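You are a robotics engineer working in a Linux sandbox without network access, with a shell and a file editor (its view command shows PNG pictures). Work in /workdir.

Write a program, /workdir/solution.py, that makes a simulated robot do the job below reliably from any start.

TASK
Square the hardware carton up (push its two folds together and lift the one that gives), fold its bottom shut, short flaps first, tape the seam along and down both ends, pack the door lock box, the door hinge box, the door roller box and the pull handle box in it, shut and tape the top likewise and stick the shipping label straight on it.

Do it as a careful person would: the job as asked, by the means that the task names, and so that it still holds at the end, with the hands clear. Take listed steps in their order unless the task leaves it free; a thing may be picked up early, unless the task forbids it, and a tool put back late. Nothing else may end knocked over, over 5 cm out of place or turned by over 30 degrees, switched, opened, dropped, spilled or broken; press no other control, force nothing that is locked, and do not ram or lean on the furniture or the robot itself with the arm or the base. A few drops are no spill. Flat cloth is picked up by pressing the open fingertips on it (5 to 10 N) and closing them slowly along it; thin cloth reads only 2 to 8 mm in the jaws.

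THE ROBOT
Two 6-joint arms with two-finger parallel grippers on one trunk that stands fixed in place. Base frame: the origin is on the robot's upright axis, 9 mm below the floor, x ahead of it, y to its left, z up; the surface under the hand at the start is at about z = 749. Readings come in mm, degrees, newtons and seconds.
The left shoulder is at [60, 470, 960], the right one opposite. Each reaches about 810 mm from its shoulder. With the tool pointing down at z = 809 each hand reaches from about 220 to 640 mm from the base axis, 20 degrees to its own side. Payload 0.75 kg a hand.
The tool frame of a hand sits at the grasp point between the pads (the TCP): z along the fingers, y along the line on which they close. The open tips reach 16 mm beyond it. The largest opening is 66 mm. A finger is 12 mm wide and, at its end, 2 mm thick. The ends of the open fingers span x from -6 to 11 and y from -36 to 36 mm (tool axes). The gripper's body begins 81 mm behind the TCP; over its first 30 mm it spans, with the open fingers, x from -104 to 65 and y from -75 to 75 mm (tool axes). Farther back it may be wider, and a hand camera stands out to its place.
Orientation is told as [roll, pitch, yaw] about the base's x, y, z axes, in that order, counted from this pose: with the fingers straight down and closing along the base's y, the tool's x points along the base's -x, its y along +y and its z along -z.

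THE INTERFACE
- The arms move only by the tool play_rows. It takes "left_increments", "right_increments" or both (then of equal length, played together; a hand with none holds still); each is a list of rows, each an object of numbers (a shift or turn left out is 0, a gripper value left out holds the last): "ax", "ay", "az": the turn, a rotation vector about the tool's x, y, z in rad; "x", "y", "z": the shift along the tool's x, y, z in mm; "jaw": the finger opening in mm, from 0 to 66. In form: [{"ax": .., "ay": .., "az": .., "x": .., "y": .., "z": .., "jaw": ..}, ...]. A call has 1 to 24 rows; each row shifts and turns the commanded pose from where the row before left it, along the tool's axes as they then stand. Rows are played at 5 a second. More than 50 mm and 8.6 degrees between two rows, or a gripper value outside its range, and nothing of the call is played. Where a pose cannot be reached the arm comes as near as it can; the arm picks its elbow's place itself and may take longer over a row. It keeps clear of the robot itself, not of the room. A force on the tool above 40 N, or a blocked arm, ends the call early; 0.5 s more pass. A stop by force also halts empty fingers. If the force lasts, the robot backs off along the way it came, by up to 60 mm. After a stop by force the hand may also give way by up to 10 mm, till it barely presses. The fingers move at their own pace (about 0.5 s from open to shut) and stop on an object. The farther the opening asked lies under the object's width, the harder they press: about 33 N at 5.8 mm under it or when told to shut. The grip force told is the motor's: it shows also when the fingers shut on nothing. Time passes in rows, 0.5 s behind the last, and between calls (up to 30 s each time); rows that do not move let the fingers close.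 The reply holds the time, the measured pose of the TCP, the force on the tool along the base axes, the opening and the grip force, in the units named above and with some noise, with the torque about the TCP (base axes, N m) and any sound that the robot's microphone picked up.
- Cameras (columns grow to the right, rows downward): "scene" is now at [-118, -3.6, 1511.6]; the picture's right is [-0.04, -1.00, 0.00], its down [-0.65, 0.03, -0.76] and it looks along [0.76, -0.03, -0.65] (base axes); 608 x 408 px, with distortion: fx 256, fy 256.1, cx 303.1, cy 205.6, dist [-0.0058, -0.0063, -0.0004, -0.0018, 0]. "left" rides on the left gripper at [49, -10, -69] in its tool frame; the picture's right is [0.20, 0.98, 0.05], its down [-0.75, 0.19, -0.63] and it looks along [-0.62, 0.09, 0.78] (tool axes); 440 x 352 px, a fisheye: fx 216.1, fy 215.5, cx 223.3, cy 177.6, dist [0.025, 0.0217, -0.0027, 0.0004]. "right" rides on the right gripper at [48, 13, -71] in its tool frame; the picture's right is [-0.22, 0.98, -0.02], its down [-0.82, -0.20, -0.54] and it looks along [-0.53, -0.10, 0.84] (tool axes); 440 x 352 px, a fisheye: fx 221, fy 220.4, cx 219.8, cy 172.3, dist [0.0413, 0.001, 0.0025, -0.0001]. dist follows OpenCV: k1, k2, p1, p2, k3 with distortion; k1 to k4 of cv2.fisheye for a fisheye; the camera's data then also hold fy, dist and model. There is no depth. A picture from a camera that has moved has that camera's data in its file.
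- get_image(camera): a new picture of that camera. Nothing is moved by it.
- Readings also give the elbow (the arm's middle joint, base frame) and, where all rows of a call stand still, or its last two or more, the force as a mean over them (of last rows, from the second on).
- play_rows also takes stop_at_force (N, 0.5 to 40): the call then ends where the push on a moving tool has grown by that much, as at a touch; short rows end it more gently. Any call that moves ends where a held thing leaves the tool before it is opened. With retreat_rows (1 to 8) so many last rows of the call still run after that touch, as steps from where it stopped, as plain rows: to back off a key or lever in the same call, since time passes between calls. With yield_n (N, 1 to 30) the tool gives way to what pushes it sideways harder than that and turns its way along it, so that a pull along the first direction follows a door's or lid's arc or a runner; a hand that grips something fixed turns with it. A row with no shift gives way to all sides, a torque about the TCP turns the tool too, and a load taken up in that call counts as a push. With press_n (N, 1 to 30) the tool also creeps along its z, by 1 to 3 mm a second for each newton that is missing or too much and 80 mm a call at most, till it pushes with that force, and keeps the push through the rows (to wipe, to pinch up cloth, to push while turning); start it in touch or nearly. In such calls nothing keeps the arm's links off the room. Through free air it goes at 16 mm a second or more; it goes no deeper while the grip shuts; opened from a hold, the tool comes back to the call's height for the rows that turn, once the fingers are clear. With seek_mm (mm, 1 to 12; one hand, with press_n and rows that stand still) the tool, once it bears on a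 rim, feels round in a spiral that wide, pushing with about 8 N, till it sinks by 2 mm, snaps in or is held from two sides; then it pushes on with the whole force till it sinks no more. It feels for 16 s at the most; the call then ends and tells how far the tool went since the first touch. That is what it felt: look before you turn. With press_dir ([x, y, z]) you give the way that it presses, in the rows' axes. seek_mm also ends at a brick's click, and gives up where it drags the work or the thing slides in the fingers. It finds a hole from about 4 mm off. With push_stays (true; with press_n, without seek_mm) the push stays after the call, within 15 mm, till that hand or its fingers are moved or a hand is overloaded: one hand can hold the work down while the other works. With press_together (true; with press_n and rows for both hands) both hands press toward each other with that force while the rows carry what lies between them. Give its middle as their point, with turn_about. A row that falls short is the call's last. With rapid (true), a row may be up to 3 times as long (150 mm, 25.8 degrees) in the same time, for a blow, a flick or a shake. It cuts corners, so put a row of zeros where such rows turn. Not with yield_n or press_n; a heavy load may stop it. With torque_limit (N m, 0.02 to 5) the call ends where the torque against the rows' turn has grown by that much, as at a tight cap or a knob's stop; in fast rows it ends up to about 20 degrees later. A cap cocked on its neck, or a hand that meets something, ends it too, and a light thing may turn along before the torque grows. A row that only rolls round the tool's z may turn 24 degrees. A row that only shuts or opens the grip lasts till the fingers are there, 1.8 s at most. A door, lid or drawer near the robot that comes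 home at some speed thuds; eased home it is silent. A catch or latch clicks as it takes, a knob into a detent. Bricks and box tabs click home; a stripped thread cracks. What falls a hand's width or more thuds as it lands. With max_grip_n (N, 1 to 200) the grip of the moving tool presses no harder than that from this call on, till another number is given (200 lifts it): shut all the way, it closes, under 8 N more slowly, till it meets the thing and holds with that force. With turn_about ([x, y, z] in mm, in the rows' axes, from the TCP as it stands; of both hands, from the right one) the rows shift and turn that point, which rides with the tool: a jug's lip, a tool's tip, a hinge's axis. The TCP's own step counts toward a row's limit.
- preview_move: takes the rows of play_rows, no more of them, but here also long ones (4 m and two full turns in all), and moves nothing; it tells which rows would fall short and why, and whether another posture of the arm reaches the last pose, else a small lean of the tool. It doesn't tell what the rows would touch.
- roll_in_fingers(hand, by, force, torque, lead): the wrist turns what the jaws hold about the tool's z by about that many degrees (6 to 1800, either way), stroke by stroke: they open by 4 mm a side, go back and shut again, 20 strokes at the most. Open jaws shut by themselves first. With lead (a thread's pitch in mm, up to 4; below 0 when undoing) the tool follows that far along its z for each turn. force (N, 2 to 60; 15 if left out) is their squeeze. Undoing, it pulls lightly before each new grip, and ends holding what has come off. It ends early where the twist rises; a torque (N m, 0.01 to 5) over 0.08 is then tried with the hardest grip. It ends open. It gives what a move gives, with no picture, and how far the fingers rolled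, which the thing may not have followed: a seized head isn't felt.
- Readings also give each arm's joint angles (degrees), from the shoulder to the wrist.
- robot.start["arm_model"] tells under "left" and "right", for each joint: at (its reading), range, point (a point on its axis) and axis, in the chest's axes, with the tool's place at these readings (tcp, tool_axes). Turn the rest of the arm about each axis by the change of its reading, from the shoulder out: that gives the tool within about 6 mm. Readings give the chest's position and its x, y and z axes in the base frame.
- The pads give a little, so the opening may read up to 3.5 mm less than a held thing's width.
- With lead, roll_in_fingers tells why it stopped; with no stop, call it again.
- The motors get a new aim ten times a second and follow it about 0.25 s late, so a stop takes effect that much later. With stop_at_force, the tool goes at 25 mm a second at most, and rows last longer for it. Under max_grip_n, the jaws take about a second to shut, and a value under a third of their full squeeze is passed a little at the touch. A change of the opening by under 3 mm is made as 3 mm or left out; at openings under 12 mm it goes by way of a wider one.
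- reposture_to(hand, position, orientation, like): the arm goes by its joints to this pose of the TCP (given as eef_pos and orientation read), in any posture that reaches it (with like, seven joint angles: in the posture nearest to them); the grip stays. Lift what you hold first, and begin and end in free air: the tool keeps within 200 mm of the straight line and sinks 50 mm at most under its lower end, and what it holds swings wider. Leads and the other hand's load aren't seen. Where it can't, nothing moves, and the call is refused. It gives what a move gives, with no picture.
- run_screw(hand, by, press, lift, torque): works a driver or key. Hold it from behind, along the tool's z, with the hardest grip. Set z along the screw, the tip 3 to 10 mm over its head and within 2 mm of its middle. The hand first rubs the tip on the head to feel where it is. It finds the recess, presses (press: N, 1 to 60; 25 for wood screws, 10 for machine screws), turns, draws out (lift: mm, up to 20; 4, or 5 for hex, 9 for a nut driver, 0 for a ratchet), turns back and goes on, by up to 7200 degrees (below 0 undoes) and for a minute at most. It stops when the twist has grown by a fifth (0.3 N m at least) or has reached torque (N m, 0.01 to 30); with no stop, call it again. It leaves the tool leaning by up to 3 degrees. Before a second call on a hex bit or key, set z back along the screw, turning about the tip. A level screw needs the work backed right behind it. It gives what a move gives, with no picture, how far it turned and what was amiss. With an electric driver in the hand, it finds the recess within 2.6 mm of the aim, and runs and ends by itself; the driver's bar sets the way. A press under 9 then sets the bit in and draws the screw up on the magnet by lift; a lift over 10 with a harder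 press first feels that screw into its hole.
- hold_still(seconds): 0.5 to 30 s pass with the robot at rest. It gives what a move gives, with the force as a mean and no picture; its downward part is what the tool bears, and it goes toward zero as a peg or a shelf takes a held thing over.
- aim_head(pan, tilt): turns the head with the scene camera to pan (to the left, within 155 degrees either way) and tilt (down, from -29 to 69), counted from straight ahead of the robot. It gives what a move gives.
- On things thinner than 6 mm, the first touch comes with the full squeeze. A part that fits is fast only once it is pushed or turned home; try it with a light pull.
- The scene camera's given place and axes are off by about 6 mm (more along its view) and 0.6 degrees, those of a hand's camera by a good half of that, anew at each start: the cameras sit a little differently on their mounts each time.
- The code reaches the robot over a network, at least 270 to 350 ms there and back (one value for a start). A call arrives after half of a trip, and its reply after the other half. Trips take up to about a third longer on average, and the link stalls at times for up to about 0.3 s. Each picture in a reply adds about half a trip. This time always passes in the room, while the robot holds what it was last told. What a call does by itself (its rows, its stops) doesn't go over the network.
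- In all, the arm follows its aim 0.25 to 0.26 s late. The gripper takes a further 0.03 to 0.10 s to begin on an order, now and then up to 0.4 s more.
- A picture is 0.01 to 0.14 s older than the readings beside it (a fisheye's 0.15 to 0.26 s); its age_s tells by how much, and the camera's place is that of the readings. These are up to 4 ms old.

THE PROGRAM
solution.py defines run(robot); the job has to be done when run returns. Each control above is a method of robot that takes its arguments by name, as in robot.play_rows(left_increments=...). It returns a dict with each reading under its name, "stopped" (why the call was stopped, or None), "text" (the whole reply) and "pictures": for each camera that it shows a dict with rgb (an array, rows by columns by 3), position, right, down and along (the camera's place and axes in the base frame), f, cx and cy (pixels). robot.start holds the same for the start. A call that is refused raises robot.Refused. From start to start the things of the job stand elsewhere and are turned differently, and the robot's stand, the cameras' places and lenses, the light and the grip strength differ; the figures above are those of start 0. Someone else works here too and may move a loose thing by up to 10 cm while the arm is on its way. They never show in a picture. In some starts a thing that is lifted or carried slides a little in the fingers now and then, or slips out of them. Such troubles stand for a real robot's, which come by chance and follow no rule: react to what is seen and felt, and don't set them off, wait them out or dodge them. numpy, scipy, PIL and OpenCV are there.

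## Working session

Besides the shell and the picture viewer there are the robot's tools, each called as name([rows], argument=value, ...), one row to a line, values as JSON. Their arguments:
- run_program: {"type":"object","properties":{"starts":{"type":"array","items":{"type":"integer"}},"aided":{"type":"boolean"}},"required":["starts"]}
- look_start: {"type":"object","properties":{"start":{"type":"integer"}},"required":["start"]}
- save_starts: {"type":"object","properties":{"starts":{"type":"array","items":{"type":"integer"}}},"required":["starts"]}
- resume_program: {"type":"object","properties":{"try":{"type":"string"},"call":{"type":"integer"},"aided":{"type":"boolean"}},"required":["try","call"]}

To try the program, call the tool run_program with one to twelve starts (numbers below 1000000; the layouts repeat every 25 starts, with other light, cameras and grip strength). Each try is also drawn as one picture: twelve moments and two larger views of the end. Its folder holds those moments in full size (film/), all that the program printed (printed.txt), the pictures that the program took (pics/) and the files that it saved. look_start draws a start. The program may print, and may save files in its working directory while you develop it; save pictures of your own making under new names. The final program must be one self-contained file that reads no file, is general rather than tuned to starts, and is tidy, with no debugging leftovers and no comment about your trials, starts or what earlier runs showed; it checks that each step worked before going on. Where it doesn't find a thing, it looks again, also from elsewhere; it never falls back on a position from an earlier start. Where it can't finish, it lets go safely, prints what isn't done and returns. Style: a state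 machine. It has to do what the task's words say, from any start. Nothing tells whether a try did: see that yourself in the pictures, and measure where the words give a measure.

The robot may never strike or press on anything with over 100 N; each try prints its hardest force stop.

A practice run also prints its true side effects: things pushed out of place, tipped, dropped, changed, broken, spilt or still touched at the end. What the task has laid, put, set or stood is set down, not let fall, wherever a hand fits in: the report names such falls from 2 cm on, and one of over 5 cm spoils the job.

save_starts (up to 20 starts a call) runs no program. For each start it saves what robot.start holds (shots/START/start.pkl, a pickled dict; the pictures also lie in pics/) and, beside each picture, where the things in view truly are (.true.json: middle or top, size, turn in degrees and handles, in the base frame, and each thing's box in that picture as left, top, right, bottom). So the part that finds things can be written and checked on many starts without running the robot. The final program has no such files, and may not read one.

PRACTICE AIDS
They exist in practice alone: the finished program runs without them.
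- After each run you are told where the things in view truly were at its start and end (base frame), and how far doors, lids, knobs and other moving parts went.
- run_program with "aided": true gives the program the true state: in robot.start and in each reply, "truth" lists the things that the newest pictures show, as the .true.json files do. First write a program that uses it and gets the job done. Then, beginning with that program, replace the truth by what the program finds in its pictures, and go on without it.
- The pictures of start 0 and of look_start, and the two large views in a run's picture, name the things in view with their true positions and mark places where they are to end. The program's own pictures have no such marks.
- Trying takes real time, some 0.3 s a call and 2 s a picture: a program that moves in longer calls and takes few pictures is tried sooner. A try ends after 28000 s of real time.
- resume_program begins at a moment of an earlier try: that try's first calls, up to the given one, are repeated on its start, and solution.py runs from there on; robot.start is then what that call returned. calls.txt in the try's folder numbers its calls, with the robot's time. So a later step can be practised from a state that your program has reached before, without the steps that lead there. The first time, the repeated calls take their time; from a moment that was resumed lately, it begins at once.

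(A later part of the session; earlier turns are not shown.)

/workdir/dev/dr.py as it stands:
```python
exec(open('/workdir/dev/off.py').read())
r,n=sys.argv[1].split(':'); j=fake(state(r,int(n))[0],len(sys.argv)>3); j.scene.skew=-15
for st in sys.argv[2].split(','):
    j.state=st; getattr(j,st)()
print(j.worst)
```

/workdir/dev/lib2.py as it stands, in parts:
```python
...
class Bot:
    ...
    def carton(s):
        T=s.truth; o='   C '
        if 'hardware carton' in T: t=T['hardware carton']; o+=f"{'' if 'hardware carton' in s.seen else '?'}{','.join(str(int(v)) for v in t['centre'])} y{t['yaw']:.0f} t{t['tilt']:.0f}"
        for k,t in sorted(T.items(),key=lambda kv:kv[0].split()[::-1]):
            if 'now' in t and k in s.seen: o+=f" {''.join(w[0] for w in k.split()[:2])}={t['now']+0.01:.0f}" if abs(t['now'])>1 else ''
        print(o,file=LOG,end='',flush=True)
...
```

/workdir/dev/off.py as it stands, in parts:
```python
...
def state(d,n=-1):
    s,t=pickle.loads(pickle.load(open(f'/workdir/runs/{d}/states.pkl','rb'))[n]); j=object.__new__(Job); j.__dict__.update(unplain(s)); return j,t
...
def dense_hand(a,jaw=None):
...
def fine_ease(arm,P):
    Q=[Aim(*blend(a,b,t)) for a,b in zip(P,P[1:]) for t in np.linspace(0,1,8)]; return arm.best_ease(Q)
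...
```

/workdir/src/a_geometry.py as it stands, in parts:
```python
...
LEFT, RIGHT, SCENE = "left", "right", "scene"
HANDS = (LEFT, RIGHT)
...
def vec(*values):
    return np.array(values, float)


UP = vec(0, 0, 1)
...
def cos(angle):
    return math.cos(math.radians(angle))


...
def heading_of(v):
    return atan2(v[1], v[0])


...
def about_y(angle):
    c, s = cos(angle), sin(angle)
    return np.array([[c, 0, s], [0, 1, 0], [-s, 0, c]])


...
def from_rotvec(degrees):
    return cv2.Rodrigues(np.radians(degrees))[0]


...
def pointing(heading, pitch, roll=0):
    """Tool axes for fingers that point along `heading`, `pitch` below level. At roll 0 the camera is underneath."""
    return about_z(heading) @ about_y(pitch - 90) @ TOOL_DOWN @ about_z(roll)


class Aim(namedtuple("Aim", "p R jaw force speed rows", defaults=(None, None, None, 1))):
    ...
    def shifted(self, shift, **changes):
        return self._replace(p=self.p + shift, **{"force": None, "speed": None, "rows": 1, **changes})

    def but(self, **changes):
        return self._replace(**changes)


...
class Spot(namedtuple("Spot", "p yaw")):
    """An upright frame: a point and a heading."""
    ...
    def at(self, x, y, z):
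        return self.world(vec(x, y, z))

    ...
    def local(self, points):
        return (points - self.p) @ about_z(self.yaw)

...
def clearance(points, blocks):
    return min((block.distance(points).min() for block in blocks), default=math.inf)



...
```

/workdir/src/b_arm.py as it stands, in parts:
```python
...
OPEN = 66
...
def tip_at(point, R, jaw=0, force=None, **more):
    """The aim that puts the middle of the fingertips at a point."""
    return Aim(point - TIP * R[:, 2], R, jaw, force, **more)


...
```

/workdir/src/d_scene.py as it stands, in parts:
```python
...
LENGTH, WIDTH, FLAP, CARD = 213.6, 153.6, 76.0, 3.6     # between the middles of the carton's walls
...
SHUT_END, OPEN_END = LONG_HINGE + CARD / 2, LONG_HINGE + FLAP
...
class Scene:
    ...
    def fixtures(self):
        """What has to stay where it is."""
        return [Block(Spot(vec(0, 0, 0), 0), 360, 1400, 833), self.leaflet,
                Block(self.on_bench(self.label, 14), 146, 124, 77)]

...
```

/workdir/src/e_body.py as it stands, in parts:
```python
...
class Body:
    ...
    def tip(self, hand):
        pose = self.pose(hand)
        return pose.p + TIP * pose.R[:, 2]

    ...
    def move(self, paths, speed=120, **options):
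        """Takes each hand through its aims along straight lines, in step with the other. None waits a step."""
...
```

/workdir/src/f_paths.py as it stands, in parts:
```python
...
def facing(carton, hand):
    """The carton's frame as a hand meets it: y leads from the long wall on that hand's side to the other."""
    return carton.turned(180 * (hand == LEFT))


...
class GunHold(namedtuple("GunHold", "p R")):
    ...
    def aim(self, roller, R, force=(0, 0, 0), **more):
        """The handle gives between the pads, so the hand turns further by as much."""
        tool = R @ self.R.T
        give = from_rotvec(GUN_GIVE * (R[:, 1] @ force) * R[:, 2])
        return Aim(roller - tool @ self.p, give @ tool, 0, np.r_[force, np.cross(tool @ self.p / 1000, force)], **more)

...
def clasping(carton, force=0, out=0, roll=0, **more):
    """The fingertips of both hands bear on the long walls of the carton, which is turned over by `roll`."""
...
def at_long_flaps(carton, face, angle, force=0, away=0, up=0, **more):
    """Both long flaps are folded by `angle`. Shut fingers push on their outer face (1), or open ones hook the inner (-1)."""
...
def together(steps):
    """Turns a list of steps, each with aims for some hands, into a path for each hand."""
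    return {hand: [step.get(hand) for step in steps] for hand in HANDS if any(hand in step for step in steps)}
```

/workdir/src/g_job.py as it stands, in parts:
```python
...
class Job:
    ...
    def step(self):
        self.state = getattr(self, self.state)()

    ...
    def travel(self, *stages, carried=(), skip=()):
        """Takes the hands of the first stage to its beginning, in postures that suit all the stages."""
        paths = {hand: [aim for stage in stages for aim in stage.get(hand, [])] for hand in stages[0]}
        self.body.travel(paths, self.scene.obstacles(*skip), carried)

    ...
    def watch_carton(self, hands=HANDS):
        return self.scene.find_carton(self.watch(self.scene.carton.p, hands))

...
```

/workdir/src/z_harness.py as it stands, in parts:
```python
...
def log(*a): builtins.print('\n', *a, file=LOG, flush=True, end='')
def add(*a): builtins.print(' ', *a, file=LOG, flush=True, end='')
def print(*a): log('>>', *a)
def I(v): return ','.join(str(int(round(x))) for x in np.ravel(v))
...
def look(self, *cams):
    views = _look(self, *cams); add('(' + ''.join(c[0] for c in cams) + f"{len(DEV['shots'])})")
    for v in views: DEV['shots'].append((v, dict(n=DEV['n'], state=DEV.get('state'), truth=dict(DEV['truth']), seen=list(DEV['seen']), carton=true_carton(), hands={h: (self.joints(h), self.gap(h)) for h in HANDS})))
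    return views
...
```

```bash
cd /workdir && ./lg 077 '#' 200 | grep -v '#'
```

```text
--- 077_start5
 RES ((24, 0, 66), (5, 0, 66)) 22 -4,75,13 2,-80,13
 RES ((14, 0, 66), (5, 0, 66)) 27 -2,74,13 1,-81,12
 RES ((0, 0, 66), (5, 0, 66)) 27 -1,75,11 0,-80,13
 RES ((-12, 0, 66), (5, 0, 66)) 20 -1,75,4 0,-80,14
 RES ((35, 0, 66), (5, 0, 66)) 19 -4,75,4 2,-81,12
 RES ((24, 0, 0), (5, 0, 66)) 19 -5,74,3 1,-81,12
 RES ((5, 0, 66), (24, -90, 0)) 26 -2,75,5 1,-80,15
 RES ((5, 0, 66), (12, -90, 0)) 25 -1,73,5 3,-81,13
 RES ((5, 0, 66), (0, -90, 0)) 0 -2,95,10 2,-103,14
 RES ((5, 0, 66), (0, -90, 40)) 0 -1,96,8 2,-102,17
 RES ((5, 0, 66), (16, -45, 0)) 0 0,96,9 2,-100,21
 RES ((5, 0, 66), (20, -90, 20)) 0 -1,95,9 3,-99,22
 == end t=439 cpu=1
```

```bash
cd /workdir && ./ed f <<'E'
    turn, aims = from_rotvec(roll * carton.y), {}
...
    return aims
=>
    turn, aims = from_rotvec(SENSE * roll * carton.y), {}
    for hand, twist in zip(HANDS, TW):
        own = facing(carton, hand)
        aims[hand] = tip_at(own.at(0, -(WIDTH + CARD) / 2 - out, 0) - 20 * turn @ UP,
                            turn @ pointing(own.yaw + 90, 0, twist) @ about_y(9 * cos(roll)), OPEN, force * own.y, **more)
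    return aims
E
cat > /tmp/a.py <<'E'
exec(open('/workdir/dev/off.py').read())
j,t=state('072_start5',156); A=j.body.arms; b=j.scene.bench
for x,y,yaw in ((385,-5,-38),(385,-5,-30),(360,20,-30)):
  c=Spot(vec(x,y,b+OPEN_END),yaw); hi=Spot(vec(x,y,b+195),yaw); lo=Spot(vec(x,y,b+SHUT_END),yaw)
  for SENSE in (1,-1):
   o=[]
   for TW in ((140,140),(220,220)):
    P=together([clasping(c,out=30),clasping(c),*(clasping(hi,roll=r) for r in range(0,181,20)),clasping(lo,roll=180),clasping(lo,out=30,roll=180)])
    o+=[TW[0],[round(fine_ease(A[h],P[h])) for h in HANDS], round(min(dense_hand(a)[:,2].min() for h in HANDS for a in P[h])-b), round(min(clearance(dense_hand(a),j.scene.fixtures()) for h in HANDS for a in P[h])), round(P[LEFT][0].R[2,2],2)]
   print(x,y,yaw,SENSE,o)
E
python3 /tmp/a.py
```

```text
385 -5 -38 1 [140, [-3, -16], -5, -32, np.float64(0.12), 220, [-16, 4], -5, -55, np.float64(0.12)]
385 -5 -38 -1 [140, [-3, 2], -5, -32, np.float64(0.12), 220, [-16, -8], -5, -55, np.float64(0.12)]
385 -5 -30 1 [140, [3, 2], -5, 9, np.float64(0.12), 220, [-4, 2], -5, -30, np.float64(0.12)]
385 -5 -30 -1 [140, [4, 4], -5, 9, np.float64(0.12), 220, [-3, -25], -5, -30, np.float64(0.12)]
360 20 -30 1 [140, [2, -6], -5, -16, np.float64(0.12), 220, [-4, 4], -5, -49, np.float64(0.12)]
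360 20 -30 -1 [140, [8, 4], -5, -16, np.float64(0.12), 220, [0, -17], -5, -49, np.float64(0.12)]
```

```bash
cd /workdir && cat > dev/x.py <<'E'
def extra(job):
    body,scene=job.body,job.scene; c=job.watch_carton()
    def cl(c,force=0,out=0,up=0,**more):
        return {h: tip_at(facing(c,h).at(0,-78.6-out,up-8),pointing(facing(c,h).yaw+90,pitch,t),j,force*facing(c,h).y,**more) for h,(pitch,t,j) in zip(HANDS,cfg)}
    def top():
        T=DEV['truth']; a,b=(vec(*T[k+' bottom flap']['centre']) for k in ('front','back')); return (a+b)/2-51*UP, heading_of(b-a)-90+2.4
    for cfg in (((5,0,66),(5,0,66)),((24,0,66),(24,0,66)),((45,0,0),(45,0,0)),((24,0,66),(40,0,0)),((15,0,66),(15,0,0)),((15,0,66),(15,-90,0)),((24,0,66),(24,-90,0)),((24,0,66),(45,-90,0))):
        take=together([cl(c,out=25),cl(c,speed=40),cl(c,10,rows=4)])
        job.travel(take); body.move(take)
        body.move(together([cl(c,10,up=25)]),40); o=[round(top()[0][2]-876)]; e=I(c.local(body.tip(LEFT))),I(c.local(body.tip(RIGHT)))
        for F in (8,6,4.5,3,2):
            if o[-1]>3: body.move(together([cl(c,F,up=25),cl(c,F,up=25,rows=4)]),40); o+=[round(top()[0][2]-876)]
        log('RES',cfg,o,e)
        body.move(together([cl(c,2,up=3),cl(c,rows=4),cl(c,out=25)]),50)
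        c=Spot(*top())
E
./mk resume=072_start5:156 extra=truth,x away
```

```text
(no output)
```

resume_program(try="072_start5", call=156, aided=true)

```text
start 5: the program ran to its end; ended at 403 s after 36 calls; force stops 1, the hardest at 40 N; side effects: none; picture: runs/078_start5/film.png
truly, at the start (base frame, mm): door lock box middle [633.0, 101.0, 768.0], turned -165.0 degrees; hardware carton inside top [397.0, 149.0, 828.0], turned -115.0 degrees; door hinge box middle [649.0, 233.0, 765.0], turned -65.0 degrees; door roller box middle [395.0, 355.0, 769.0], turned 97.0 degrees; pull handle box middle [326.0, 415.0, 764.0], turned 83.0 degrees; shipping label middle [549.0, -227.0, 825.0], turned -107.0 degrees; hardware carton back wall middle [373.0, -6.0, 761.0], turned to 178.0 degrees (shut 90.0, open 0.0); hardware carton back top flap middle [454.0, -43.0, 761.0], turned to 0.0 degrees (shut 90.0, open 0.0); hardware carton back bottom flap middle [293.0, 32.0, 761.0], turned to 0.0 degrees (shut 90.0, open 0.0); hardware carton left bottom flap middle [373.0, 193.0, 758.0], turned to 0.0 degrees (shut 90.0, open 0.0); hardware carton front bottom flap middle [357.0, 168.0, 752.0], turned to 0.0 degrees (shut 90.0, open 0.0); hardware carton left wall middle [450.0, 157.0, 758.0], turned to 2.0 degrees (shut 90.0, open 0.0); hardware carton front top flap middle [517.0, 92.0, 752.0], turned to 0.0 degrees (shut 90.0, open 0.0); hardware carton left top flap middle [527.0, 121.0, 758.0], turned to 0.0 degrees (shut 90.0, open 0.0); label feeder middle [574.0, -235.0, 787.0], turned -107.0 degrees; red tape gun middle [476.0, -419.0, 779.0], turned -27.0 degrees
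truly, at the end (base frame, mm): hardware carton middle [332.0, -62.0, 876.0], turned -43.0 degrees; hardware carton inside top [385.0, -6.0, 921.0], turned -43.0 degrees; door hinge box middle [507.0, 357.0, 765.0], turned 0.0 degrees; door roller box middle [395.0, 355.0, 769.0], turned 97.0 degrees; shipping label middle [549.0, -227.0, 825.0], turned -107.0 degrees; hardware carton back wall middle [441.0, 47.0, 876.0], turned to 92.3 degrees (shut 90.0, open 0.0); hardware carton front bottom flap middle [358.0, -34.0, 927.0], turned to 90.2 degrees (shut 90.0, open 0.0); hardware carton back bottom flap middle [415.0, 19.0, 927.0], turned to 90.2 degrees (shut 90.0, open 0.0); hardware carton back top flap middle [441.0, 46.0, 788.0], turned to 0.2 degrees (shut 90.0, open 0.0); hardware carton front top flap middle [332.0, -62.0, 788.0], turned to 0.2 degrees (shut 90.0, open 0.0); hardware carton left bottom flap middle [336.0, 38.0, 923.0], turned to 89.9 degrees (shut 90.0, open 0.0); hardware carton left wall middle [309.0, 65.0, 876.0], turned to 87.7 degrees (shut 90.0, open 0.0); hardware carton right top flap middle [465.0, -81.0, 792.0], turned to -0.0 degrees (shut 90.0, open 0.0); hardware carton left top flap middle [309.0, 65.0, 792.0], turned to 0.0 degrees (shut 90.0, open 0.0); label feeder middle [574.0, -235.0, 787.0], turned -107.0 degrees; leaflet middle [807.0, -36.0, 883.0], turned -90.0 degrees
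truly, parts that move: hardware carton back wall turns from 90 (shut) to 0 (open) degrees: 178 at the start, 92.3 to 178 on the way, 92.3 at the end; hardware carton back top flap turns from 90 (shut) to 0 (open) degrees: 0 at the start, 0 to 0.2 on the way, 0.2 at the end; hardware carton back bottom flap turns from 90 (shut) to 0 (open) degrees: 0 at the start, 0 to 90.2 on the way, 90.2 at the end; hardware carton left bottom flap turns from 90 (shut) to 0 (open) degrees: 0 at the start, 0 to 90 on the way, 89.9 at the end; hardware carton front bottom flap turns from 90 (shut) to 0 (open) degrees: 0 at the start, 0 to 90.3 on the way, 90.2 at the end; hardware carton left wall turns from 90 (shut) to 0 (open) degrees: 2 at the start, 2 to 87.7 on the way, 87.7 at the end; hardware carton front top flap turns from 90 (shut) to 0 (open) degrees: 0 at the start, 0 to 1.5 on the way, 0.2 at the end; hardware carton left top flap turns from 90 (shut) to 0 (open) degrees: 0 at the start, 0 to 0 on the way, 0 at the end
```

```bash
cd /workdir && ./lg 078 '#' 200 | grep -v '^ #[^<]*$'
```

```text
--- 078_start5
 RES ((5, 0, 66), (5, 0, 66)) [24, 24, 24, 24, 26, 26] ('-1,74,13', '0,-81,12')
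 RES ((24, 0, 66), (24, 0, 66)) [0] ('-4,76,11', '2,-79,14')
 RES ((45, 0, 0), (45, 0, 0)) [0] ('-3,74,11', '4,-83,9')
 RES ((24, 0, 66), (40, 0, 0)) [0] ('-4,74,10', '3,-82,11')
 RES ((15, 0, 66), (15, 0, 0)) [24, 24, 24, 26, 20, 20] ('0,76,9', '-3,-79,17')
 travel / 574, in swing / 547, in play / ol passed its limit at 40 N (the readings are from after the stop); the commanded pose is now the measured one
 == end t=400 cpu=1
```

```bash
cd /workdir && ./ed f <<'E'
def clasping(carton, force=0, out=0, roll=0, **more):
=>
def clasping(carton, force=0, out=0, roll=0, pitch=13, **more):
====
turn @ pointing(own.yaw + 90, 0, twist) @ about_y(9 * cos(roll)), OPEN, force
=>
turn @ pointing(own.yaw + 90, pitch * cos(roll), twist), OPEN * (hand == LEFT), force
E
cat > /tmp/a.py <<'E'
exec(open('/workdir/dev/off.py').read())
j,t=state('072_start5',156); A=j.body.arms; b=j.scene.bench
for x,y,yaw in ((385,-5,-38),(385,-5,-30),(360,20,-30)):
  c=Spot(vec(x,y,b+OPEN_END),yaw); hi=Spot(vec(x,y,b+185),yaw); lo=Spot(vec(x,y,b+SHUT_END),yaw)
  for SENSE in (1,-1):
   o=[]
   for TW in ((0,-90*SENSE),(180,-90*SENSE)):
    P=together([clasping(c,out=30),clasping(c),*(clasping(hi,roll=r) for r in range(0,181,20)),clasping(lo,roll=180,pitch=20),clasping(lo,out=30,roll=180,pitch=24)])
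    o+=[TW[0],[round(fine_ease(A[h],P[h])) for h in HANDS], round(min(dense_hand(a)[:,2].min() for h in HANDS for a in P[h])-b), [round(min(clearance(dense_hand(a),[f]) for h in HANDS for a in P[h])) for f in j.scene.fixtures()]]
   print(x,y,yaw,SENSE,o)
E
python3 /tmp/a.py
```

```text
385 -5 -38 1 [0, [8, 29], 15, [23, 90, 137], 180, [-3, 29], 32, [23, 90, 137]]
385 -5 -38 -1 [0, [-5, 29], 15, [9, 65, 141], 180, [5, 29], 32, [9, 65, 141]]
385 -5 -30 1 [0, [16, 29], 15, [29, 129, 107], 180, [5, 29], 32, [29, 134, 107]]
385 -5 -30 -1 [0, [4, 29], 15, [17, 108, 112], 180, [16, 29], 32, [17, 96, 112]]
360 20 -30 1 [0, [21, 30], 15, [20, 154, 138], 180, [4, 30], 32, [20, 168, 138]]
360 20 -30 -1 [0, [3, 30], 15, [9, 143, 142], 180, [21, 30], 32, [9, 121, 142]]
```

```bash
cd /workdir && ./ed f <<'E'
SENSE * roll
=>
roll
====
    for hand, twist in zip(HANDS, TW):
=>
    for hand, twist, jaw in ((LEFT, 0, OPEN), (RIGHT, -90, 0)):
====
OPEN * (hand == LEFT), force
=>
jaw, force
E
./ed g <<'E'
clasping(carton, 6, rows=5)])
...
        scene.carton, scene.rise = goal, OPEN_END
        return "spread_flaps"
=>
clasping(carton, 4, rows=4)])
        turn = together([clasping(Spot(carton.p + 30 * UP, carton.yaw), 4), *(clasping(high, 4, roll=roll) for roll in range(0, 181, 20)),
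                         clasping(Spot(goal.p + 20 * UP, goal.yaw), 4, roll=180), clasping(goal, 3, 0, 180, 20, speed=25)])
        leave = together([clasping(goal, 0, 0, 180, 22, rows=4), clasping(goal, 0, 35, 180, 32)])
        self.travel(take, turn, leave)
        body.move(take)
        for i in range(0, 14, 2):
            body.move({hand: aims[i:i + 2] for hand, aims in turn.items()}, 70)
        body.move(leave, 60)
        scene.carton, scene.rise = goal, OPEN_END
        return "spread_flaps"
E
python3 dev/dr.py 072_start5:156 turn_over,spread_flaps && ./mk resume=072_start5:156 extra=truth away until=fold_short_flaps
```

```text
{'turn_over': [8, 11, 28], 'spread_flaps': [13, 11, 28]}
```

resume_program(try="072_start5", call=156, aided=true)

```text
start 5: the program ran to its end; ended at 511 s after 84 calls; force stops 0; side effects: none; picture: runs/079_start5/film.png
truly, at the start (base frame, mm): door lock box middle [633.0, 101.0, 768.0], turned -165.0 degrees; hardware carton inside top [397.0, 149.0, 828.0], turned -115.0 degrees; door hinge box middle [649.0, 233.0, 765.0], turned -65.0 degrees; door roller box middle [395.0, 355.0, 769.0], turned 97.0 degrees; pull handle box middle [326.0, 415.0, 764.0], turned 83.0 degrees; shipping label middle [549.0, -227.0, 825.0], turned -107.0 degrees; hardware carton back wall middle [373.0, -6.0, 761.0], turned to 178.0 degrees (shut 90.0, open 0.0); hardware carton back top flap middle [454.0, -43.0, 761.0], turned to 0.0 degrees (shut 90.0, open 0.0); hardware carton back bottom flap middle [293.0, 32.0, 761.0], turned to 0.0 degrees (shut 90.0, open 0.0); hardware carton left bottom flap middle [373.0, 193.0, 758.0], turned to 0.0 degrees (shut 90.0, open 0.0); hardware carton front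 bottom flap middle [357.0, 168.0, 752.0], turned to 0.0 degrees (shut 90.0, open 0.0); hardware carton left wall middle [450.0, 157.0, 758.0], turned to 2.0 degrees (shut 90.0, open 0.0); hardware carton front top flap middle [517.0, 92.0, 752.0], turned to 0.0 degrees (shut 90.0, open 0.0); hardware carton left top flap middle [527.0, 121.0, 758.0], turned to 0.0 degrees (shut 90.0, open 0.0); label feeder middle [574.0, -235.0, 787.0], turned -107.0 degrees; red tape gun middle [476.0, -419.0, 779.0], turned -27.0 degrees
truly, at the end (base frame, mm): hardware carton middle [342.0, -61.0, 802.0], turned 142.0 degrees; shipping label middle [549.0, -227.0, 825.0], turned -107.0 degrees; hardware carton right top flap middle [302.0, 67.0, 887.0], turned to -0.0 degrees (shut 90.0, open 0.0); hardware carton front top flap middle [342.0, -62.0, 891.0], turned to -0.5 degrees (shut 90.0, open 0.0); hardware carton back top flap middle [430.0, 62.0, 891.0], turned to 3.3 degrees (shut 90.0, open 0.0); hardware carton right wall middle [302.0, 67.0, 802.0], turned to 87.6 degrees (shut 90.0, open 0.0); hardware carton left top flap middle [471.0, -64.0, 887.0], turned to 0.0 degrees (shut 90.0, open 0.0); hardware carton back wall middle [432.0, 64.0, 802.0], turned to 92.4 degrees (shut 90.0, open 0.0); hardware carton left wall middle [471.0, -64.0, 802.0], turned to 87.6 degrees (shut 90.0, open 0.0); hardware carton back bottom flap middle [408.0, 33.0, 752.0], turned to 90.1 degrees (shut 90.0, open 0.0); label feeder middle [574.0, -235.0, 787.0], turned -107.0 degrees; red tape gun middle [480.0, -423.0, 779.0], turned -28.0 degrees
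truly, parts that move: hardware carton back wall turns from 90 (shut) to 0 (open) degrees: 178 at the start, 92.4 to 178 on the way, 92.4 at the end; hardware carton back top flap turns from 90 (shut) to 0 (open) degrees: 0 at the start, -51.2 to 3.3 on the way, 3.3 at the end; hardware carton back bottom flap turns from 90 (shut) to 0 (open) degrees: 0 at the start, 0 to 90.2 on the way, 90.1 at the end; hardware carton left bottom flap turns from 90 (shut) to 0 (open) degrees: 0 at the start, 0 to 90 on the way, 89.8 at the end; hardware carton front bottom flap turns from 90 (shut) to 0 (open) degrees: 0 at the start, 0 to 90.3 on the way, 90.2 at the end; hardware carton left wall turns from 90 (shut) to 0 (open) degrees: 2 at the start, 2 to 87.6 on the way, 87.6 at the end; hardware carton front top flap turns from 90 (shut) to 0 (open) degrees: 0 at the start, -54.8 to 1.5 on the way, -0.5 at the end; hardware carton left top flap turns from 90 (shut) to 0 (open) degrees: 0 at the start, 0 to 0 on the way, 0 at the end
```

```bash
cd /workdir && ./lg 079 '#' 200
```

```text
--- 079_start5
 #157 |l 288,134,1050 |r 287,-147,1052 C 384,-7,876 y-37 w88 (slr0)
 #161 |l 463,97,857 f-11,4,4 |r 305,-111,854 e-2,-1,-3
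 #162 |l 429,55,852 e-2,0,-4 |r 338,-71,855 f-7,-10,6
 #163 |l 429,55,911 e-4,-2,-4 |r 335,-69,909 e-2,-2,-5 f-4,-7,-9 C 384,-7,933 y-38 w88
 #164 |l 421,63,919 e-3,-2,-1 f-11,12,2 |r 326,-61,916 e0,-2,-3 C 386,-8,934 y-38 w88 up-36,-44,1
 #165 |l 413,66,928 e-4,-3,-4 f17,-2,-6 |r 321,-59,925 e0,-4,-7 C 385,-9,928 y-38 w88 up-56,-10,0
 #166 |l 417,67,943 e-2,-1,-2 f15,-1,-4 |r 324,-59,938 e1,-2,-6 C 386,-7,928 y142 w88 up-49,28,-1
 #167 |l 426,61,955 f-9,12,1 |r 331,-64,949 e0,-1,-5 C 384,-5,929 y142 w88 up-20,53,-1
 #168 |l 431,55,844 e-2,-2,2 |r 335,-69,837 e-2,-2,-5 f-8,-10,6 C 381,-5,817 y142 w88 up-2,57,-1
 #169 |l 432,58,819 e-2,1,-3 f16,-1,-7 |r 336,-68,819 e0,-1,-3 C 382,-3,802 y142 w88
 #170 |l 454,86,818 e-1,2,-5 |r 315,-96,819 e0,-2,-3 C 383,-3,802 y142 w88
 == spread_flaps @170 t=356
 #171 |l 283,146,1029 |r 280,-159,1043 C 382,-2,802 y142 w88
 #172 |l 289,138,978 |r 290,-147,976 e3,-2,-2 C 382,-2,802 y142 w88 (slr3)
 #176 |l 428,57,963 f-14,11,-4 |r 334,-57,961 C 382,-2,802 y142 w88
 #177 |l 466,105,869 e2,2,-1 f-16,1,4 |r 296,-107,863 e0,-2,-7 C 384,-2,802 y142 w88 bt=-51 ft=-54 C 384,-2,802 y142 w88 bt=-51 ft=-55
 #179 |l 450,87,943 |r 309,-87,946 C 386,-1,802 y142 w88 bt=-28 ft=-30
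 #180 |l 287,140,979 |r 288,-143,977 C 386,-1,802 y142 w88 bt=-28 ft=-30 (slr6)
 #184 |r 341,-439,985 C 386,-1,802 y142 w88 bt=-28 ft=-30
 == pack @184 t=390
 #185 |l 506,359,841 (sl9)
 #188 |l 506,359,765 g48.1 [hinge 507,361,765 y0 t0]
 #189 |l 508,359,845 g48.1 [hinge 509,361,844 y0 t0]
 #190 |l 360,15,977 e-3,-2,3 g48.1 [hinge 362,17,976 y-38 t13]
 #191 |l 344,-8,793 e1,-1,4 g48.1 C 386,-1,802 y142 w88 ft=-30 [hinge 346,-7,792 y-38 t15]
 #192 |l 342,-5,778 g48.1 [hinge 344,-3,778 y-38 t14]
 #193 |l 362,19,970 e-1,1,-4 C 386,-1,802 y142 w88 bt=-28 ft=-30 [hinge 343,-4,772 y-38 t0] C 386,-1,802 y142 w88 bt=-28 ft=-30 (sl11)
 == pack @195 t=413
 #196 |l 508,468,844 C 387,0,802 y142 w88 bt=-28 ft=-30 (sl13)
 #199 |l 507,467,770 g50.2 [lock 508,470,768 y-178 t0]
 #200 |l 506,468,848 e-2,2,-3 g50.2 [lock 506,470,846 y-178 t0]
 #201 |l 358,17,976 e-4,-1,2 g50.2 C 386,-1,802 y142 w88 bt=-28 ft=-30 [lock 360,18,973 y142 t13]
 #202 |l 381,42,796 g50.2 [lock 383,44,794 y142 t14]
 #203 |l 380,44,783 g50.2 [lock 382,46,780 y142 t14]
 #204 |l 363,19,971 e0,1,-3 C 386,-1,802 y143 w88 bt=-28 ft=-30 [lock 384,47,775 y142 t4] (sl15)
 == pack @206 t=439
 #207 |l 327,416,838 C 386,-1,802 y143 w88 bt=-28 ft=-30 (sl17)
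 #210 |l 322,416,761 e-3,1,-3 g40.3 C 386,-1,802 y143 w88 bt=-28 ft=-30 [handle 322,416,764 y83 t0]
 #211 |l 327,416,843 g40.3 [handle 327,415,846 y83 t1]
 #212 |l 358,16,979 e-4,-2,6 g40.3 C 386,-1,802 y143 w88 bt=-28 ft=-30 [handle 362,17,980 y142 t12]
 #213 |l 384,45,823 e1,0,5 g40.3 [handle 387,45,824 y143 t6]
 #214 |l 384,45,809 g40.3 C 386,-1,802 y143 w88 bt=-29 ft=-30 [handle 387,46,810 y143 t6]
 #215 |l 361,18,969 e-2,1,-4 C 387,2,802 y142 w88 bt=-28 ft=-29 [handle 390,47,806 y142 t4] (sl19)
 == pack @217 t=463
 #218 |l 394,356,847 C 387,1,802 y142 w88 bt=-28 ft=-29 (sl21)
 #221 |l 393,356,770 e-2,1,-3 g44.2 C 387,1,802 y142 w88 bt=-28 ft=-29
 #222 |l 396,356,852 g44.2 C 387,1,802 y142 w88 bt=-28 ft=-29 [roller 398,354,851 y97 t0]
 #223 |l 359,16,977 e-3,-1,4 g44.2 C 387,2,802 y142 w88 bt=-28 ft=-29 [roller 364,15,975 y143 t12]
 #224 |l 343,-10,828 e0,-1,5 g44.2 [roller 347,-10,826 y143 t7]
 #225 |l 341,-8,811 g44.2 [roller 346,-8,809 y143 t6]
 #226 |l 362,20,971 e0,2,-3 [roller 348,-12,805 y142 t5] C 387,2,802 y142 w88 bt=-28 ft=-29 (sl23)
 == raise_flaps @228 t=488
 #229 |l 289,142,977 |r 290,-141,975 e1,0,-3 C 387,1,802 y142 w88 bt=-28 ft=-29 (slr25)
 #233 |l 470,109,924 e1,3,0 f-15,6,0 |r 306,-105,920 e1,-2,-4 C 387,2,802 y142 w88 bt=-28 ft=-29
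 #234 |l 447,82,909 f-13,7,0 |r 327,-77,905 C 387,2,802 y142 w88 bt=3
 #235 |l 460,98,904 f-14,6,1 |r 315,-93,901 e2,0,-3
 #236 |l 288,144,977 e-1,3,-2 |r 291,-139,977 (slr28)
 == fold_short_flaps @239 t=507
 == end t=507 cpu=1
```

```bash
cd /workdir && ./sv 079 6,7,8,23,24,29 && ./ed g <<'E'
        for i in range(0, 14, 2):
            body.move({hand: aims[i:i + 2] for hand, aims in turn.items()}, 70)
=>
        body.move(turn, 70)
====
((-25, 0), (-10, 3), (8, 4))),
                          at_long_flaps(carton, 1, 8, 4, rows=10),
=>
((-25, 0), (-10, 2.5), (5, 3.5))),
                          at_long_flaps(carton, 1, 5, 3.5, rows=10),
E
./mk resume=079_start5:239 extra=truth away until=stick_label
```

```text
(no output)
```

View /workdir/v/a.png

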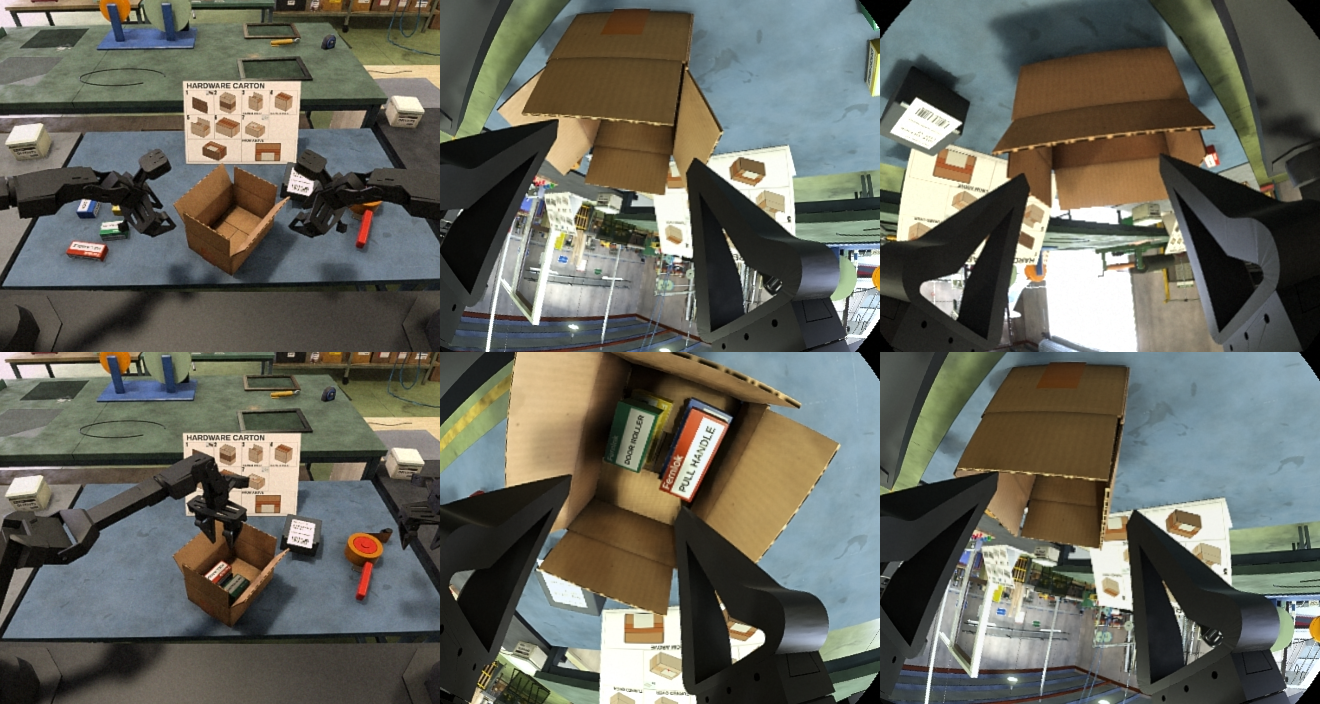

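resume_program(try="079_start5", call=239, aided=true)

```text
start 5: the program ran to its end; ended at 518 s after 3 calls; force stops 0; side effects: hp carton left top is still touched; hp carton right top is still touched; picture: runs/080_start5/film.png
truly, at the start (base frame, mm): door lock box middle [633.0, 101.0, 768.0], turned -165.0 degrees; hardware carton inside top [397.0, 149.0, 828.0], turned -115.0 degrees; door hinge box middle [649.0, 233.0, 765.0], turned -65.0 degrees; door roller box middle [395.0, 355.0, 769.0], turned 97.0 degrees; pull handle box middle [326.0, 415.0, 764.0], turned 83.0 degrees; shipping label middle [549.0, -227.0, 825.0], turned -107.0 degrees; hardware carton back wall middle [373.0, -6.0, 761.0], turned to 178.0 degrees (shut 90.0, open 0.0); hardware carton back top flap middle [454.0, -43.0, 761.0], turned to 0.0 degrees (shut 90.0, open 0.0); hardware carton back bottom flap middle [293.0, 32.0, 761.0], turned to 0.0 degrees (shut 90.0, open 0.0); hardware carton left bottom flap middle [373.0, 193.0, 758.0], turned to 0.0 degrees (shut 90.0, open 0.0); hardware carton front bottom flap middle [357.0, 168.0, 752.0], turned to 0.0 degrees (shut 90.0, open 0.0); hardware carton left wall middle [450.0, 157.0, 758.0], turned to 2.0 degrees (shut 90.0, open 0.0); hardware carton front top flap middle [517.0, 92.0, 752.0], turned to 0.0 degrees (shut 90.0, open 0.0); hardware carton left top flap middle [527.0, 121.0, 758.0], turned to 0.0 degrees (shut 90.0, open 0.0); label feeder middle [574.0, -235.0, 787.0], turned -107.0 degrees; red tape gun middle [476.0, -419.0, 779.0], turned -27.0 degrees
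truly, at the end (base frame, mm): hardware carton middle [358.0, -84.0, 803.0], turned 141.0 degrees; door lock box middle [404.0, 26.0, 775.0], turned 140.0 degrees; hardware carton inside top [407.0, -24.0, 758.0], turned 141.0 degrees; door hinge box middle [362.0, -26.0, 772.0], turned -39.0 degrees; door roller box middle [366.0, -35.0, 805.0], turned 141.0 degrees; pull handle box middle [409.0, 23.0, 806.0], turned 141.0 degrees; shipping label middle [549.0, -227.0, 825.0], turned -107.0 degrees; hardware carton right top flap middle [314.0, 51.0, 887.0], turned to -14.9 degrees (shut 90.0, open 0.0); hardware carton left top flap middle [493.0, -94.0, 887.0], turned to -9.8 degrees (shut 90.0, open 0.0); hardware carton right wall middle [322.0, 45.0, 803.0], turned to 87.6 degrees (shut 90.0, open 0.0); hardware carton left wall middle [488.0, -90.0, 802.0], turned to 87.6 degrees (shut 90.0, open 0.0); hardware carton back top flap middle [450.0, 37.0, 891.0], turned to 3.3 degrees (shut 90.0, open 0.0); hardware carton right bottom flap middle [352.0, 22.0, 756.0], turned to 89.8 degrees (shut 90.0, open 0.0); hardware carton front top flap middle [358.0, -84.0, 891.0], turned to -0.6 degrees (shut 90.0, open 0.0); hardware carton left bottom flap middle [457.0, -67.0, 756.0], turned to 89.8 degrees (shut 90.0, open 0.0); hardware carton back wall middle [451.0, 39.0, 803.0], turned to 92.4 degrees (shut 90.0, open 0.0)
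truly, parts that move: hardware carton back wall turns from 90 (shut) to 0 (open) degrees: 178 at the start, 92.4 to 178 on the way, 92.4 at the end; hardware carton back top flap turns from 90 (shut) to 0 (open) degrees: 0 at the start, -51.2 to 3.3 on the way, 3.3 at the end; hardware carton back bottom flap turns from 90 (shut) to 0 (open) degrees: 0 at the start, 0 to 90.2 on the way, 90.1 at the end; hardware carton left bottom flap turns from 90 (shut) to 0 (open) degrees: 0 at the start, 0 to 90 on the way, 89.8 at the end; hardware carton front bottom flap turns from 90 (shut) to 0 (open) degrees: 0 at the start, 0 to 90.3 on the way, 90.1 at the end; hardware carton left wall turns from 90 (shut) to 0 (open) degrees: 2 at the start, 2 to 87.6 on the way, 87.6 at the end; hardware carton front top flap turns from 90 (shut) to 0 (open) degrees: 0 at the start, -54.8 to 1.5 on the way, -0.6 at the end; hardware carton left top flap turns from 90 (shut) to 0 (open) degrees: 0 at the start, -9.8 to 0 on the way, -9.8 at the end
```

```bash
cd /workdir && ./lg 080 '==' 200
```

```text
--- 080_start5
 == fold_short_flaps @239 t=508
 #240 |l 296,74,954 e-1,3,-3 |r 483,-70,952 e5,-3,-2 C 387,2,802 y142 w88 bt=3
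 #241 |l 321,39,876 e-18,0,33 g30.2 |r 492,-75,892 e46,-47,66 dq13 f-8,-10,0 g12.0 STOP stopped in row 15 (right hand): the arm was blocked (hand on something outside); the commanded pose is now the 
 t_flaps / 562, in move / 547, in play / w 15 (right hand): the arm was blocked (hand on something outside); the commanded pose is now the measured one
 == end t=515 cpu=0
```

```bash
cd /workdir && ./ed g <<'E'
"raise_flaps"

    def raise_flaps(self):
...
        return "fold_short_flaps"
=>
"fold_short_flaps"
====
    def begin_long_flap(self, carton, hand):
=>
    def raise_long_flap(self, carton, hand):
        steps = [at_long_flaps(carton, 1, -35, away=25, up=40), at_long_flaps(carton, 1, -35, away=15, up=10),
                 *(at_long_flaps(carton, 1, angle, force) for angle, force in ((-25, 0), (-10, 3), (9, 4))),
                 at_long_flaps(carton, 1, 9, 4, rows=10), at_long_flaps(carton, 1, -5), at_long_flaps(carton, 1, -5, away=25, up=20)]
        path = {hand: [step[hand] for step in steps]}
        self.travel(path)
        self.body.move(path, 50)

    def begin_long_flap(self, carton, hand):
        if self.packed:
            self.raise_long_flap(carton, hand)
====
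        body, carton = self.body, self.scene.carton
        most =
=>
        body, carton = self.body, self.watch_carton()
        most =
E
python3 dev/dr.py 079_start5:228 fold_short_flaps,fold_long_flaps && ./mk resume=079_start5:228 state=fold_short_flaps extra=truth away until=stick_label
```

```text
{'fold_short_flaps': [20, 10, 64], 'fold_long_flaps': [24, 12, 78]}
```

resume_program(try="079_start5", call=228, aided=true)

```text
start 5: the program ran to its end; ended at 658 s after 66 calls; force stops 0; side effects: none; picture: runs/081_start5/film.png
truly, at the start (base frame, mm): door lock box middle [633.0, 101.0, 768.0], turned -165.0 degrees; hardware carton inside top [397.0, 149.0, 828.0], turned -115.0 degrees; door hinge box middle [649.0, 233.0, 765.0], turned -65.0 degrees; door roller box middle [395.0, 355.0, 769.0], turned 97.0 degrees; pull handle box middle [326.0, 415.0, 764.0], turned 83.0 degrees; shipping label middle [549.0, -227.0, 825.0], turned -107.0 degrees; hardware carton back wall middle [373.0, -6.0, 761.0], turned to 178.0 degrees (shut 90.0, open 0.0); hardware carton back top flap middle [454.0, -43.0, 761.0], turned to 0.0 degrees (shut 90.0, open 0.0); hardware carton back bottom flap middle [293.0, 32.0, 761.0], turned to 0.0 degrees (shut 90.0, open 0.0); hardware carton left bottom flap middle [373.0, 193.0, 758.0], turned to 0.0 degrees (shut 90.0, open 0.0); hardware carton front bottom flap middle [357.0, 168.0, 752.0], turned to 0.0 degrees (shut 90.0, open 0.0); hardware carton left wall middle [450.0, 157.0, 758.0], turned to 2.0 degrees (shut 90.0, open 0.0); hardware carton front top flap middle [517.0, 92.0, 752.0], turned to 0.0 degrees (shut 90.0, open 0.0); hardware carton left top flap middle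 [527.0, 121.0, 758.0], turned to 0.0 degrees (shut 90.0, open 0.0); label feeder middle [574.0, -235.0, 787.0], turned -107.0 degrees; red tape gun middle [476.0, -419.0, 779.0], turned -27.0 degrees
truly, at the end (base frame, mm): hardware carton middle [401.0, -20.0, 802.0], turned 142.0 degrees; shipping label middle [549.0, -227.0, 825.0], turned -107.0 degrees; label feeder middle [574.0, -235.0, 787.0], turned -107.0 degrees; hardware carton right wall middle [363.0, 106.0, 802.0], turned to 89.7 degrees (shut 90.0, open 0.0); hardware carton right top flap middle [393.0, 83.0, 851.0], turned to 87.3 degrees (shut 90.0, open 0.0); hardware carton front top flap middle [419.0, 4.0, 876.0], turned to 53.1 degrees (shut 90.0, open 0.0); hardware carton left top flap middle [502.0, -1.0, 851.0], turned to 87.4 degrees (shut 90.0, open 0.0); hardware carton left wall middle [532.0, -24.0, 802.0], turned to 89.7 degrees (shut 90.0, open 0.0); red tape gun middle [483.0, -426.0, 779.0], turned -29.0 degrees; hardware carton back top flap middle [476.0, 78.0, 876.0], turned to 52.2 degrees (shut 90.0, open 0.0); hardware carton back wall middle [494.0, 102.0, 802.0], turned to 90.3 degrees (shut 90.0, open 0.0); leaflet middle [807.0, -36.0, 883.0], turned -90.0 degrees
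truly, parts that move: hardware carton back wall turns from 90 (shut) to 0 (open) degrees: 178 at the start, 90.1 to 178 on the way, 90.3 at the end; hardware carton back top flap turns from 90 (shut) to 0 (open) degrees: 0 at the start, -51.2 to 90.1 on the way, 52.2 at the end; hardware carton back bottom flap turns from 90 (shut) to 0 (open) degrees: 0 at the start, 0 to 90.2 on the way, 90 at the end; hardware carton left bottom flap turns from 90 (shut) to 0 (open) degrees: 0 at the start, 0 to 90 on the way, 89.7 at the end; hardware carton front bottom flap turns from 90 (shut) to 0 (open) degrees: 0 at the start, 0 to 90.3 on the way, 90.2 at the end; hardware carton left wall turns from 90 (shut) to 0 (open) degrees: 2 at the start, 2 to 89.9 on the way, 89.7 at the end; hardware carton front top flap turns from 90 (shut) to 0 (open) degrees: 0 at the start, -54.8 to 90.4 on the way, 53.1 at the end; hardware carton left top flap turns from 90 (shut) to 0 (open) degrees: 0 at the start, 0 to 136.9 on the way, 87.4 at the end
```

```bash
cd /workdir && ./lg 081 '==' 200
```

```text
--- 081_start5
 == fold_short_flaps @228 t=488
 #229 |l 289,142,977 |r 290,-141,975 e1,0,-3 C 387,1,802 y142 w88 bt=-28 ft=-29 (slr0)
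 #233 |l 296,73,955 |r 481,-70,953 e3,-3,-1 C 387,2,802 y142 w88 bt=-28 ft=-29
 #234 |l 338,44,838 e-1,5,-5 |r 452,-39,819 e4,-8,-6 f-2,12,10 C 386,0,802 y141 w88 bt=-28 ft=-29 lt=137 rt=108
 #236 |l 340,41,846 e1,3,-1 |r 457,-49,964 e2,0,-4 f12,9,0 C 386,0,802 y141 w88 bt=-28 ft=-29 lt=82 rt=98
 == fold_long_flaps @236 t=513
 #237 |r 291,-139,977 (sr3)
 #240 |r 304,-105,922
 #241 |r 329,-70,912 C 392,6,802 y145 w88 bt=-28 ft=-8 lt=82 rt=98 [roller 354,-9,805 y145 t5] [handle 393,51,806 y145 t3]
 #242 |r 318,-85,926
 #243 |r 351,-100,949 e0,-1,-4
 #244 |r 395,-13,916 e0,5,7 C 393,7,802 y146 w90 bt=-28 ft=37 lt=86 rt=98
 #245 |l 282,83,967 |r 413,-4,852 e2,-2,-1 f-7,-8,19 C 391,-7,802 y140 w90 bt=-28 ft=90 lt=90 rt=90 [roller 349,-20,805 y138 t5] [handle 395,35,806 y138 t3]
 #246 |r 390,-38,854 f0,-2,16
 #247 |l 287,141,979 (sl5)
 #250 |l 477,99,925 e1,4,1 f-16,7,-1 C 391,-7,802 y140 w90 bt=-28 ft=90 lt=90 rt=90
 #251 |l 448,64,915 f-15,8,0 C 391,-7,802 y140 w90 bt=3 ft=90 lt=90 rt=90
 #252 |l 459,78,929 f-16,7,0
 #253 |l 427,92,953
 #254 |l 380,11,908 C 391,-7,802 y140 w90 bt=47 ft=90 lt=90 rt=90
 #255 |l 366,-7,856 e0,-2,3 f-11,10,18 C 391,-7,802 y140 w90 bt=89 ft=90 lt=90 rt=90
 #256 |l 366,-7,856 e0,-2,3 f-9,10,19 |r 371,-90,922 e0,0,-4
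 #257 |r 292,-146,976 C 391,-7,802 y140 w90 bt=89 ft=90 lt=90 rt=90 (sr7)
 == take_gun @259 t=571
 #260 |r 434,-417,875 (sr9)
 #263 |r 434,-418,855
 #264 |r 432,-419,764 g21.8 G185,32,0 a90 z779
 #265 |r 500,-454,908 e-2,0,-4 f-12,0,-4 g22.1 G146,31,128 a48 z772
 #266 |r 501,-454,908 e-2,0,-3 g21.6 G146,32,128 a48 z772
 #267 |r 502,-454,947 e0,0,-4 g21.6 G146,32,128 a48 z811
 == tape @267 t=590
 #268 |r 486,-65,1085 e0,5,-4 f10,12,-1 g21.6 G146,37,126 a49 R139,7,99 (slr11)
 #272 |r 517,-89,992 e2,1,2 g21.6 G146,35,127 a48 R143,6,4
 #273 |l 366,-7,856 e0,-2,4 f-11,11,19 |r 504,-81,987 e0,1,-3 g22.1 <<heard: rip>> G146,26,129 a48 R121,3,-1
 #274 |r 461,-43,1055 e2,2,2 g21.6 <<heard: snap, rip, rip>> G146,34,128 a48 R95,7,67
 #275 |l 367,-8,856 e1,-3,3 f-6,6,18 |r 422,-13,1052 e4,-2,1 g21.6 <<heard: rip, rip>> C 391,-7,802 y140 w90 bt=90 ft=90 lt=90 rt=90 G146,34,128 a48 R55,2,65
 #276 |l 408,28,856 e-18,-8,0 f-12,7,17 C 431,28,802 y139 w90 bt=90 ft=90 lt=90 rt=90 G145,33,129 a48 R42,-49,65
 #277 |r 280,106,1031 e4,-1,4 f0,-14,0 g21.6 <<heard: snap>> G147,31,127 a48 R-79,-49,65
 #278 |r 237,137,1014 e-3,0,-7 f0,-20,-7 g21.6 C 432,28,802 y139 w90 bt=90 ft=90 lt=90 rt=90 G147,33,127 a48 R-124,-57,53
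 #279 |l 408,27,855 e-17,-8,0 f-7,3,18 |r 226,153,998 e8,-3,-2 f1,-22,-5 g21.6 G146,33,127 a48 R-121,-53,52
 #280 |r 216,160,947 e8,-3,2 f0,-20,-3 g21.8 G146,40,126 a48 R-120,-54,11
 #281 |r 343,56,1114 e2,3,-5 g21.8 G146,42,128 a48 R-159,-46,139
 #282 |l 431,53,896 e-4,6,-19 f1,-2,-13 C 448,44,817 y141 w90 up0,56,-12 bt=90 ft=70 lt=90 rt=90 G146,41,129 a48 R-160,-70,123
 == put_gun_back @282 t=632
 #283 |r 506,-455,985 g21.6 <<heard: rip>> C 448,41,802 y142 w90 bt=52 ft=53 lt=87 rt=87 G139,33,138 a44 z841
 #284 |r 503,-456,951 g21.6 G139,33,140 a44 z805
 #285 |r 504,-456,914 e1,-2,3 g21.6 G140,34,137 a45 z772
 #286 |r 433,-420,767 g22.1 G188,31,3 a90 z779
 #287 |r 433,-417,875 [handle 452,83,806 y141 t3] (sr14)
 == check_tape @289 t=648
 #290 |l 214,141,935 |r 468,-200,936 (slr16)
 == stick_label @293 t=653
 == end t=653 cpu=1
```

```bash
cd /workdir && ./sv 081 7,8,12,16,17,18
```

```text
(no output)
```

View /workdir/v/a.png

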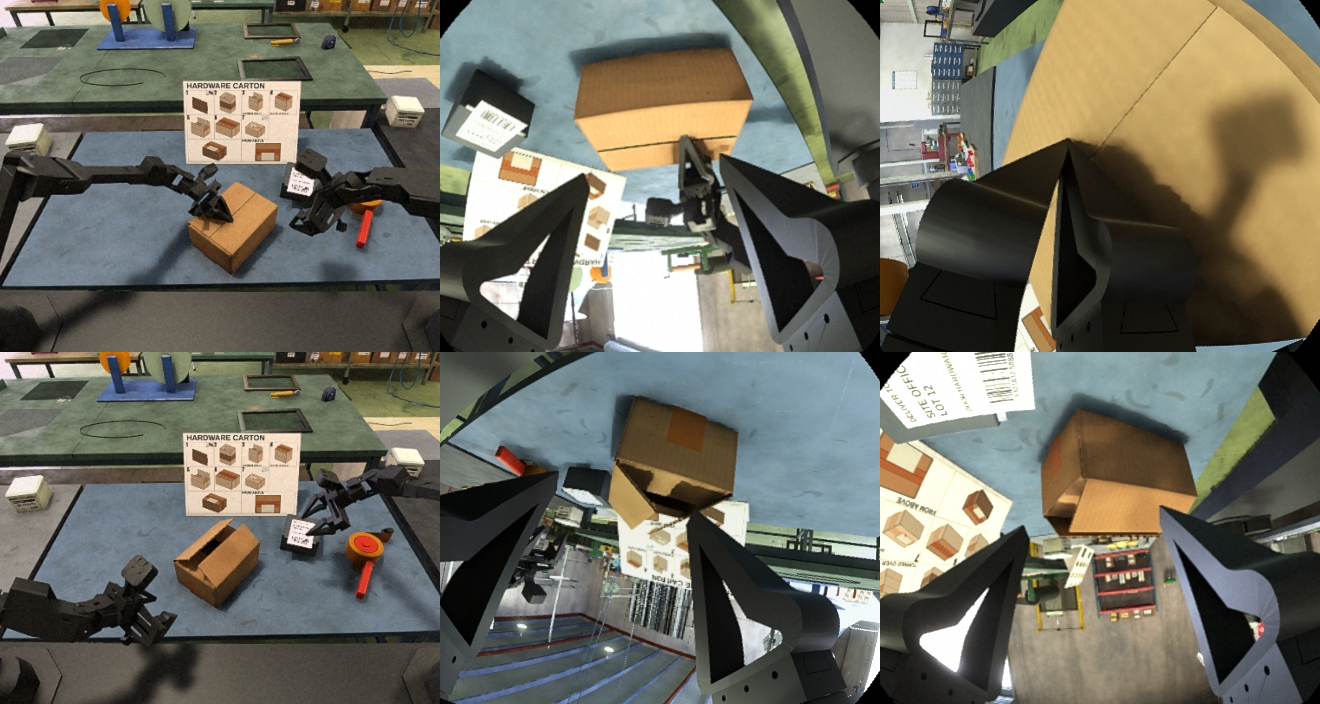

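```bash
cd /workdir && cat > dev/x.py <<'E'
def extra(job):
    body,scene=job.body,job.scene; c=scene.carton; p=body.aim(LEFT)
    body.move({LEFT:[p.but(rows=2)]}); add(body.readings['left_finger_gap'],body.readings['left_grip_force'])
    for u in (5,15):
        body.move({LEFT:[p.shifted(u*UP)]}); body.look(LEFT); add(body.readings['left_finger_gap'])
    body.move({LEFT:[p.shifted(15*UP+10*c.y)]}); body.look(LEFT)
    body.move({LEFT:[p.shifted(15*UP+25*c.y)]}); body.look(LEFT)
E
./mk resume=081_start5:267 extra=truth,x away; grep -n -A3 '^27[3-6]' runs/081_start5/calls.txt | cut -c1-200 | head; ls runs/081_start5; tail -c 600 runs/081_start5/printed.txt
```

```text
273:273 600.8 s play_rows
274:274 605.6 s play_rows
275:275 608.8 s play_rows
276:276 612.6 s play_rows
277-277 618.2 s play_rows
278-278 620.2 s play_rows
279-279 622.5 s play_rows
calls.txt
film
film.png
log.txt
pics
printed.txt
shots.pkl
solution.py
states.pkl
```

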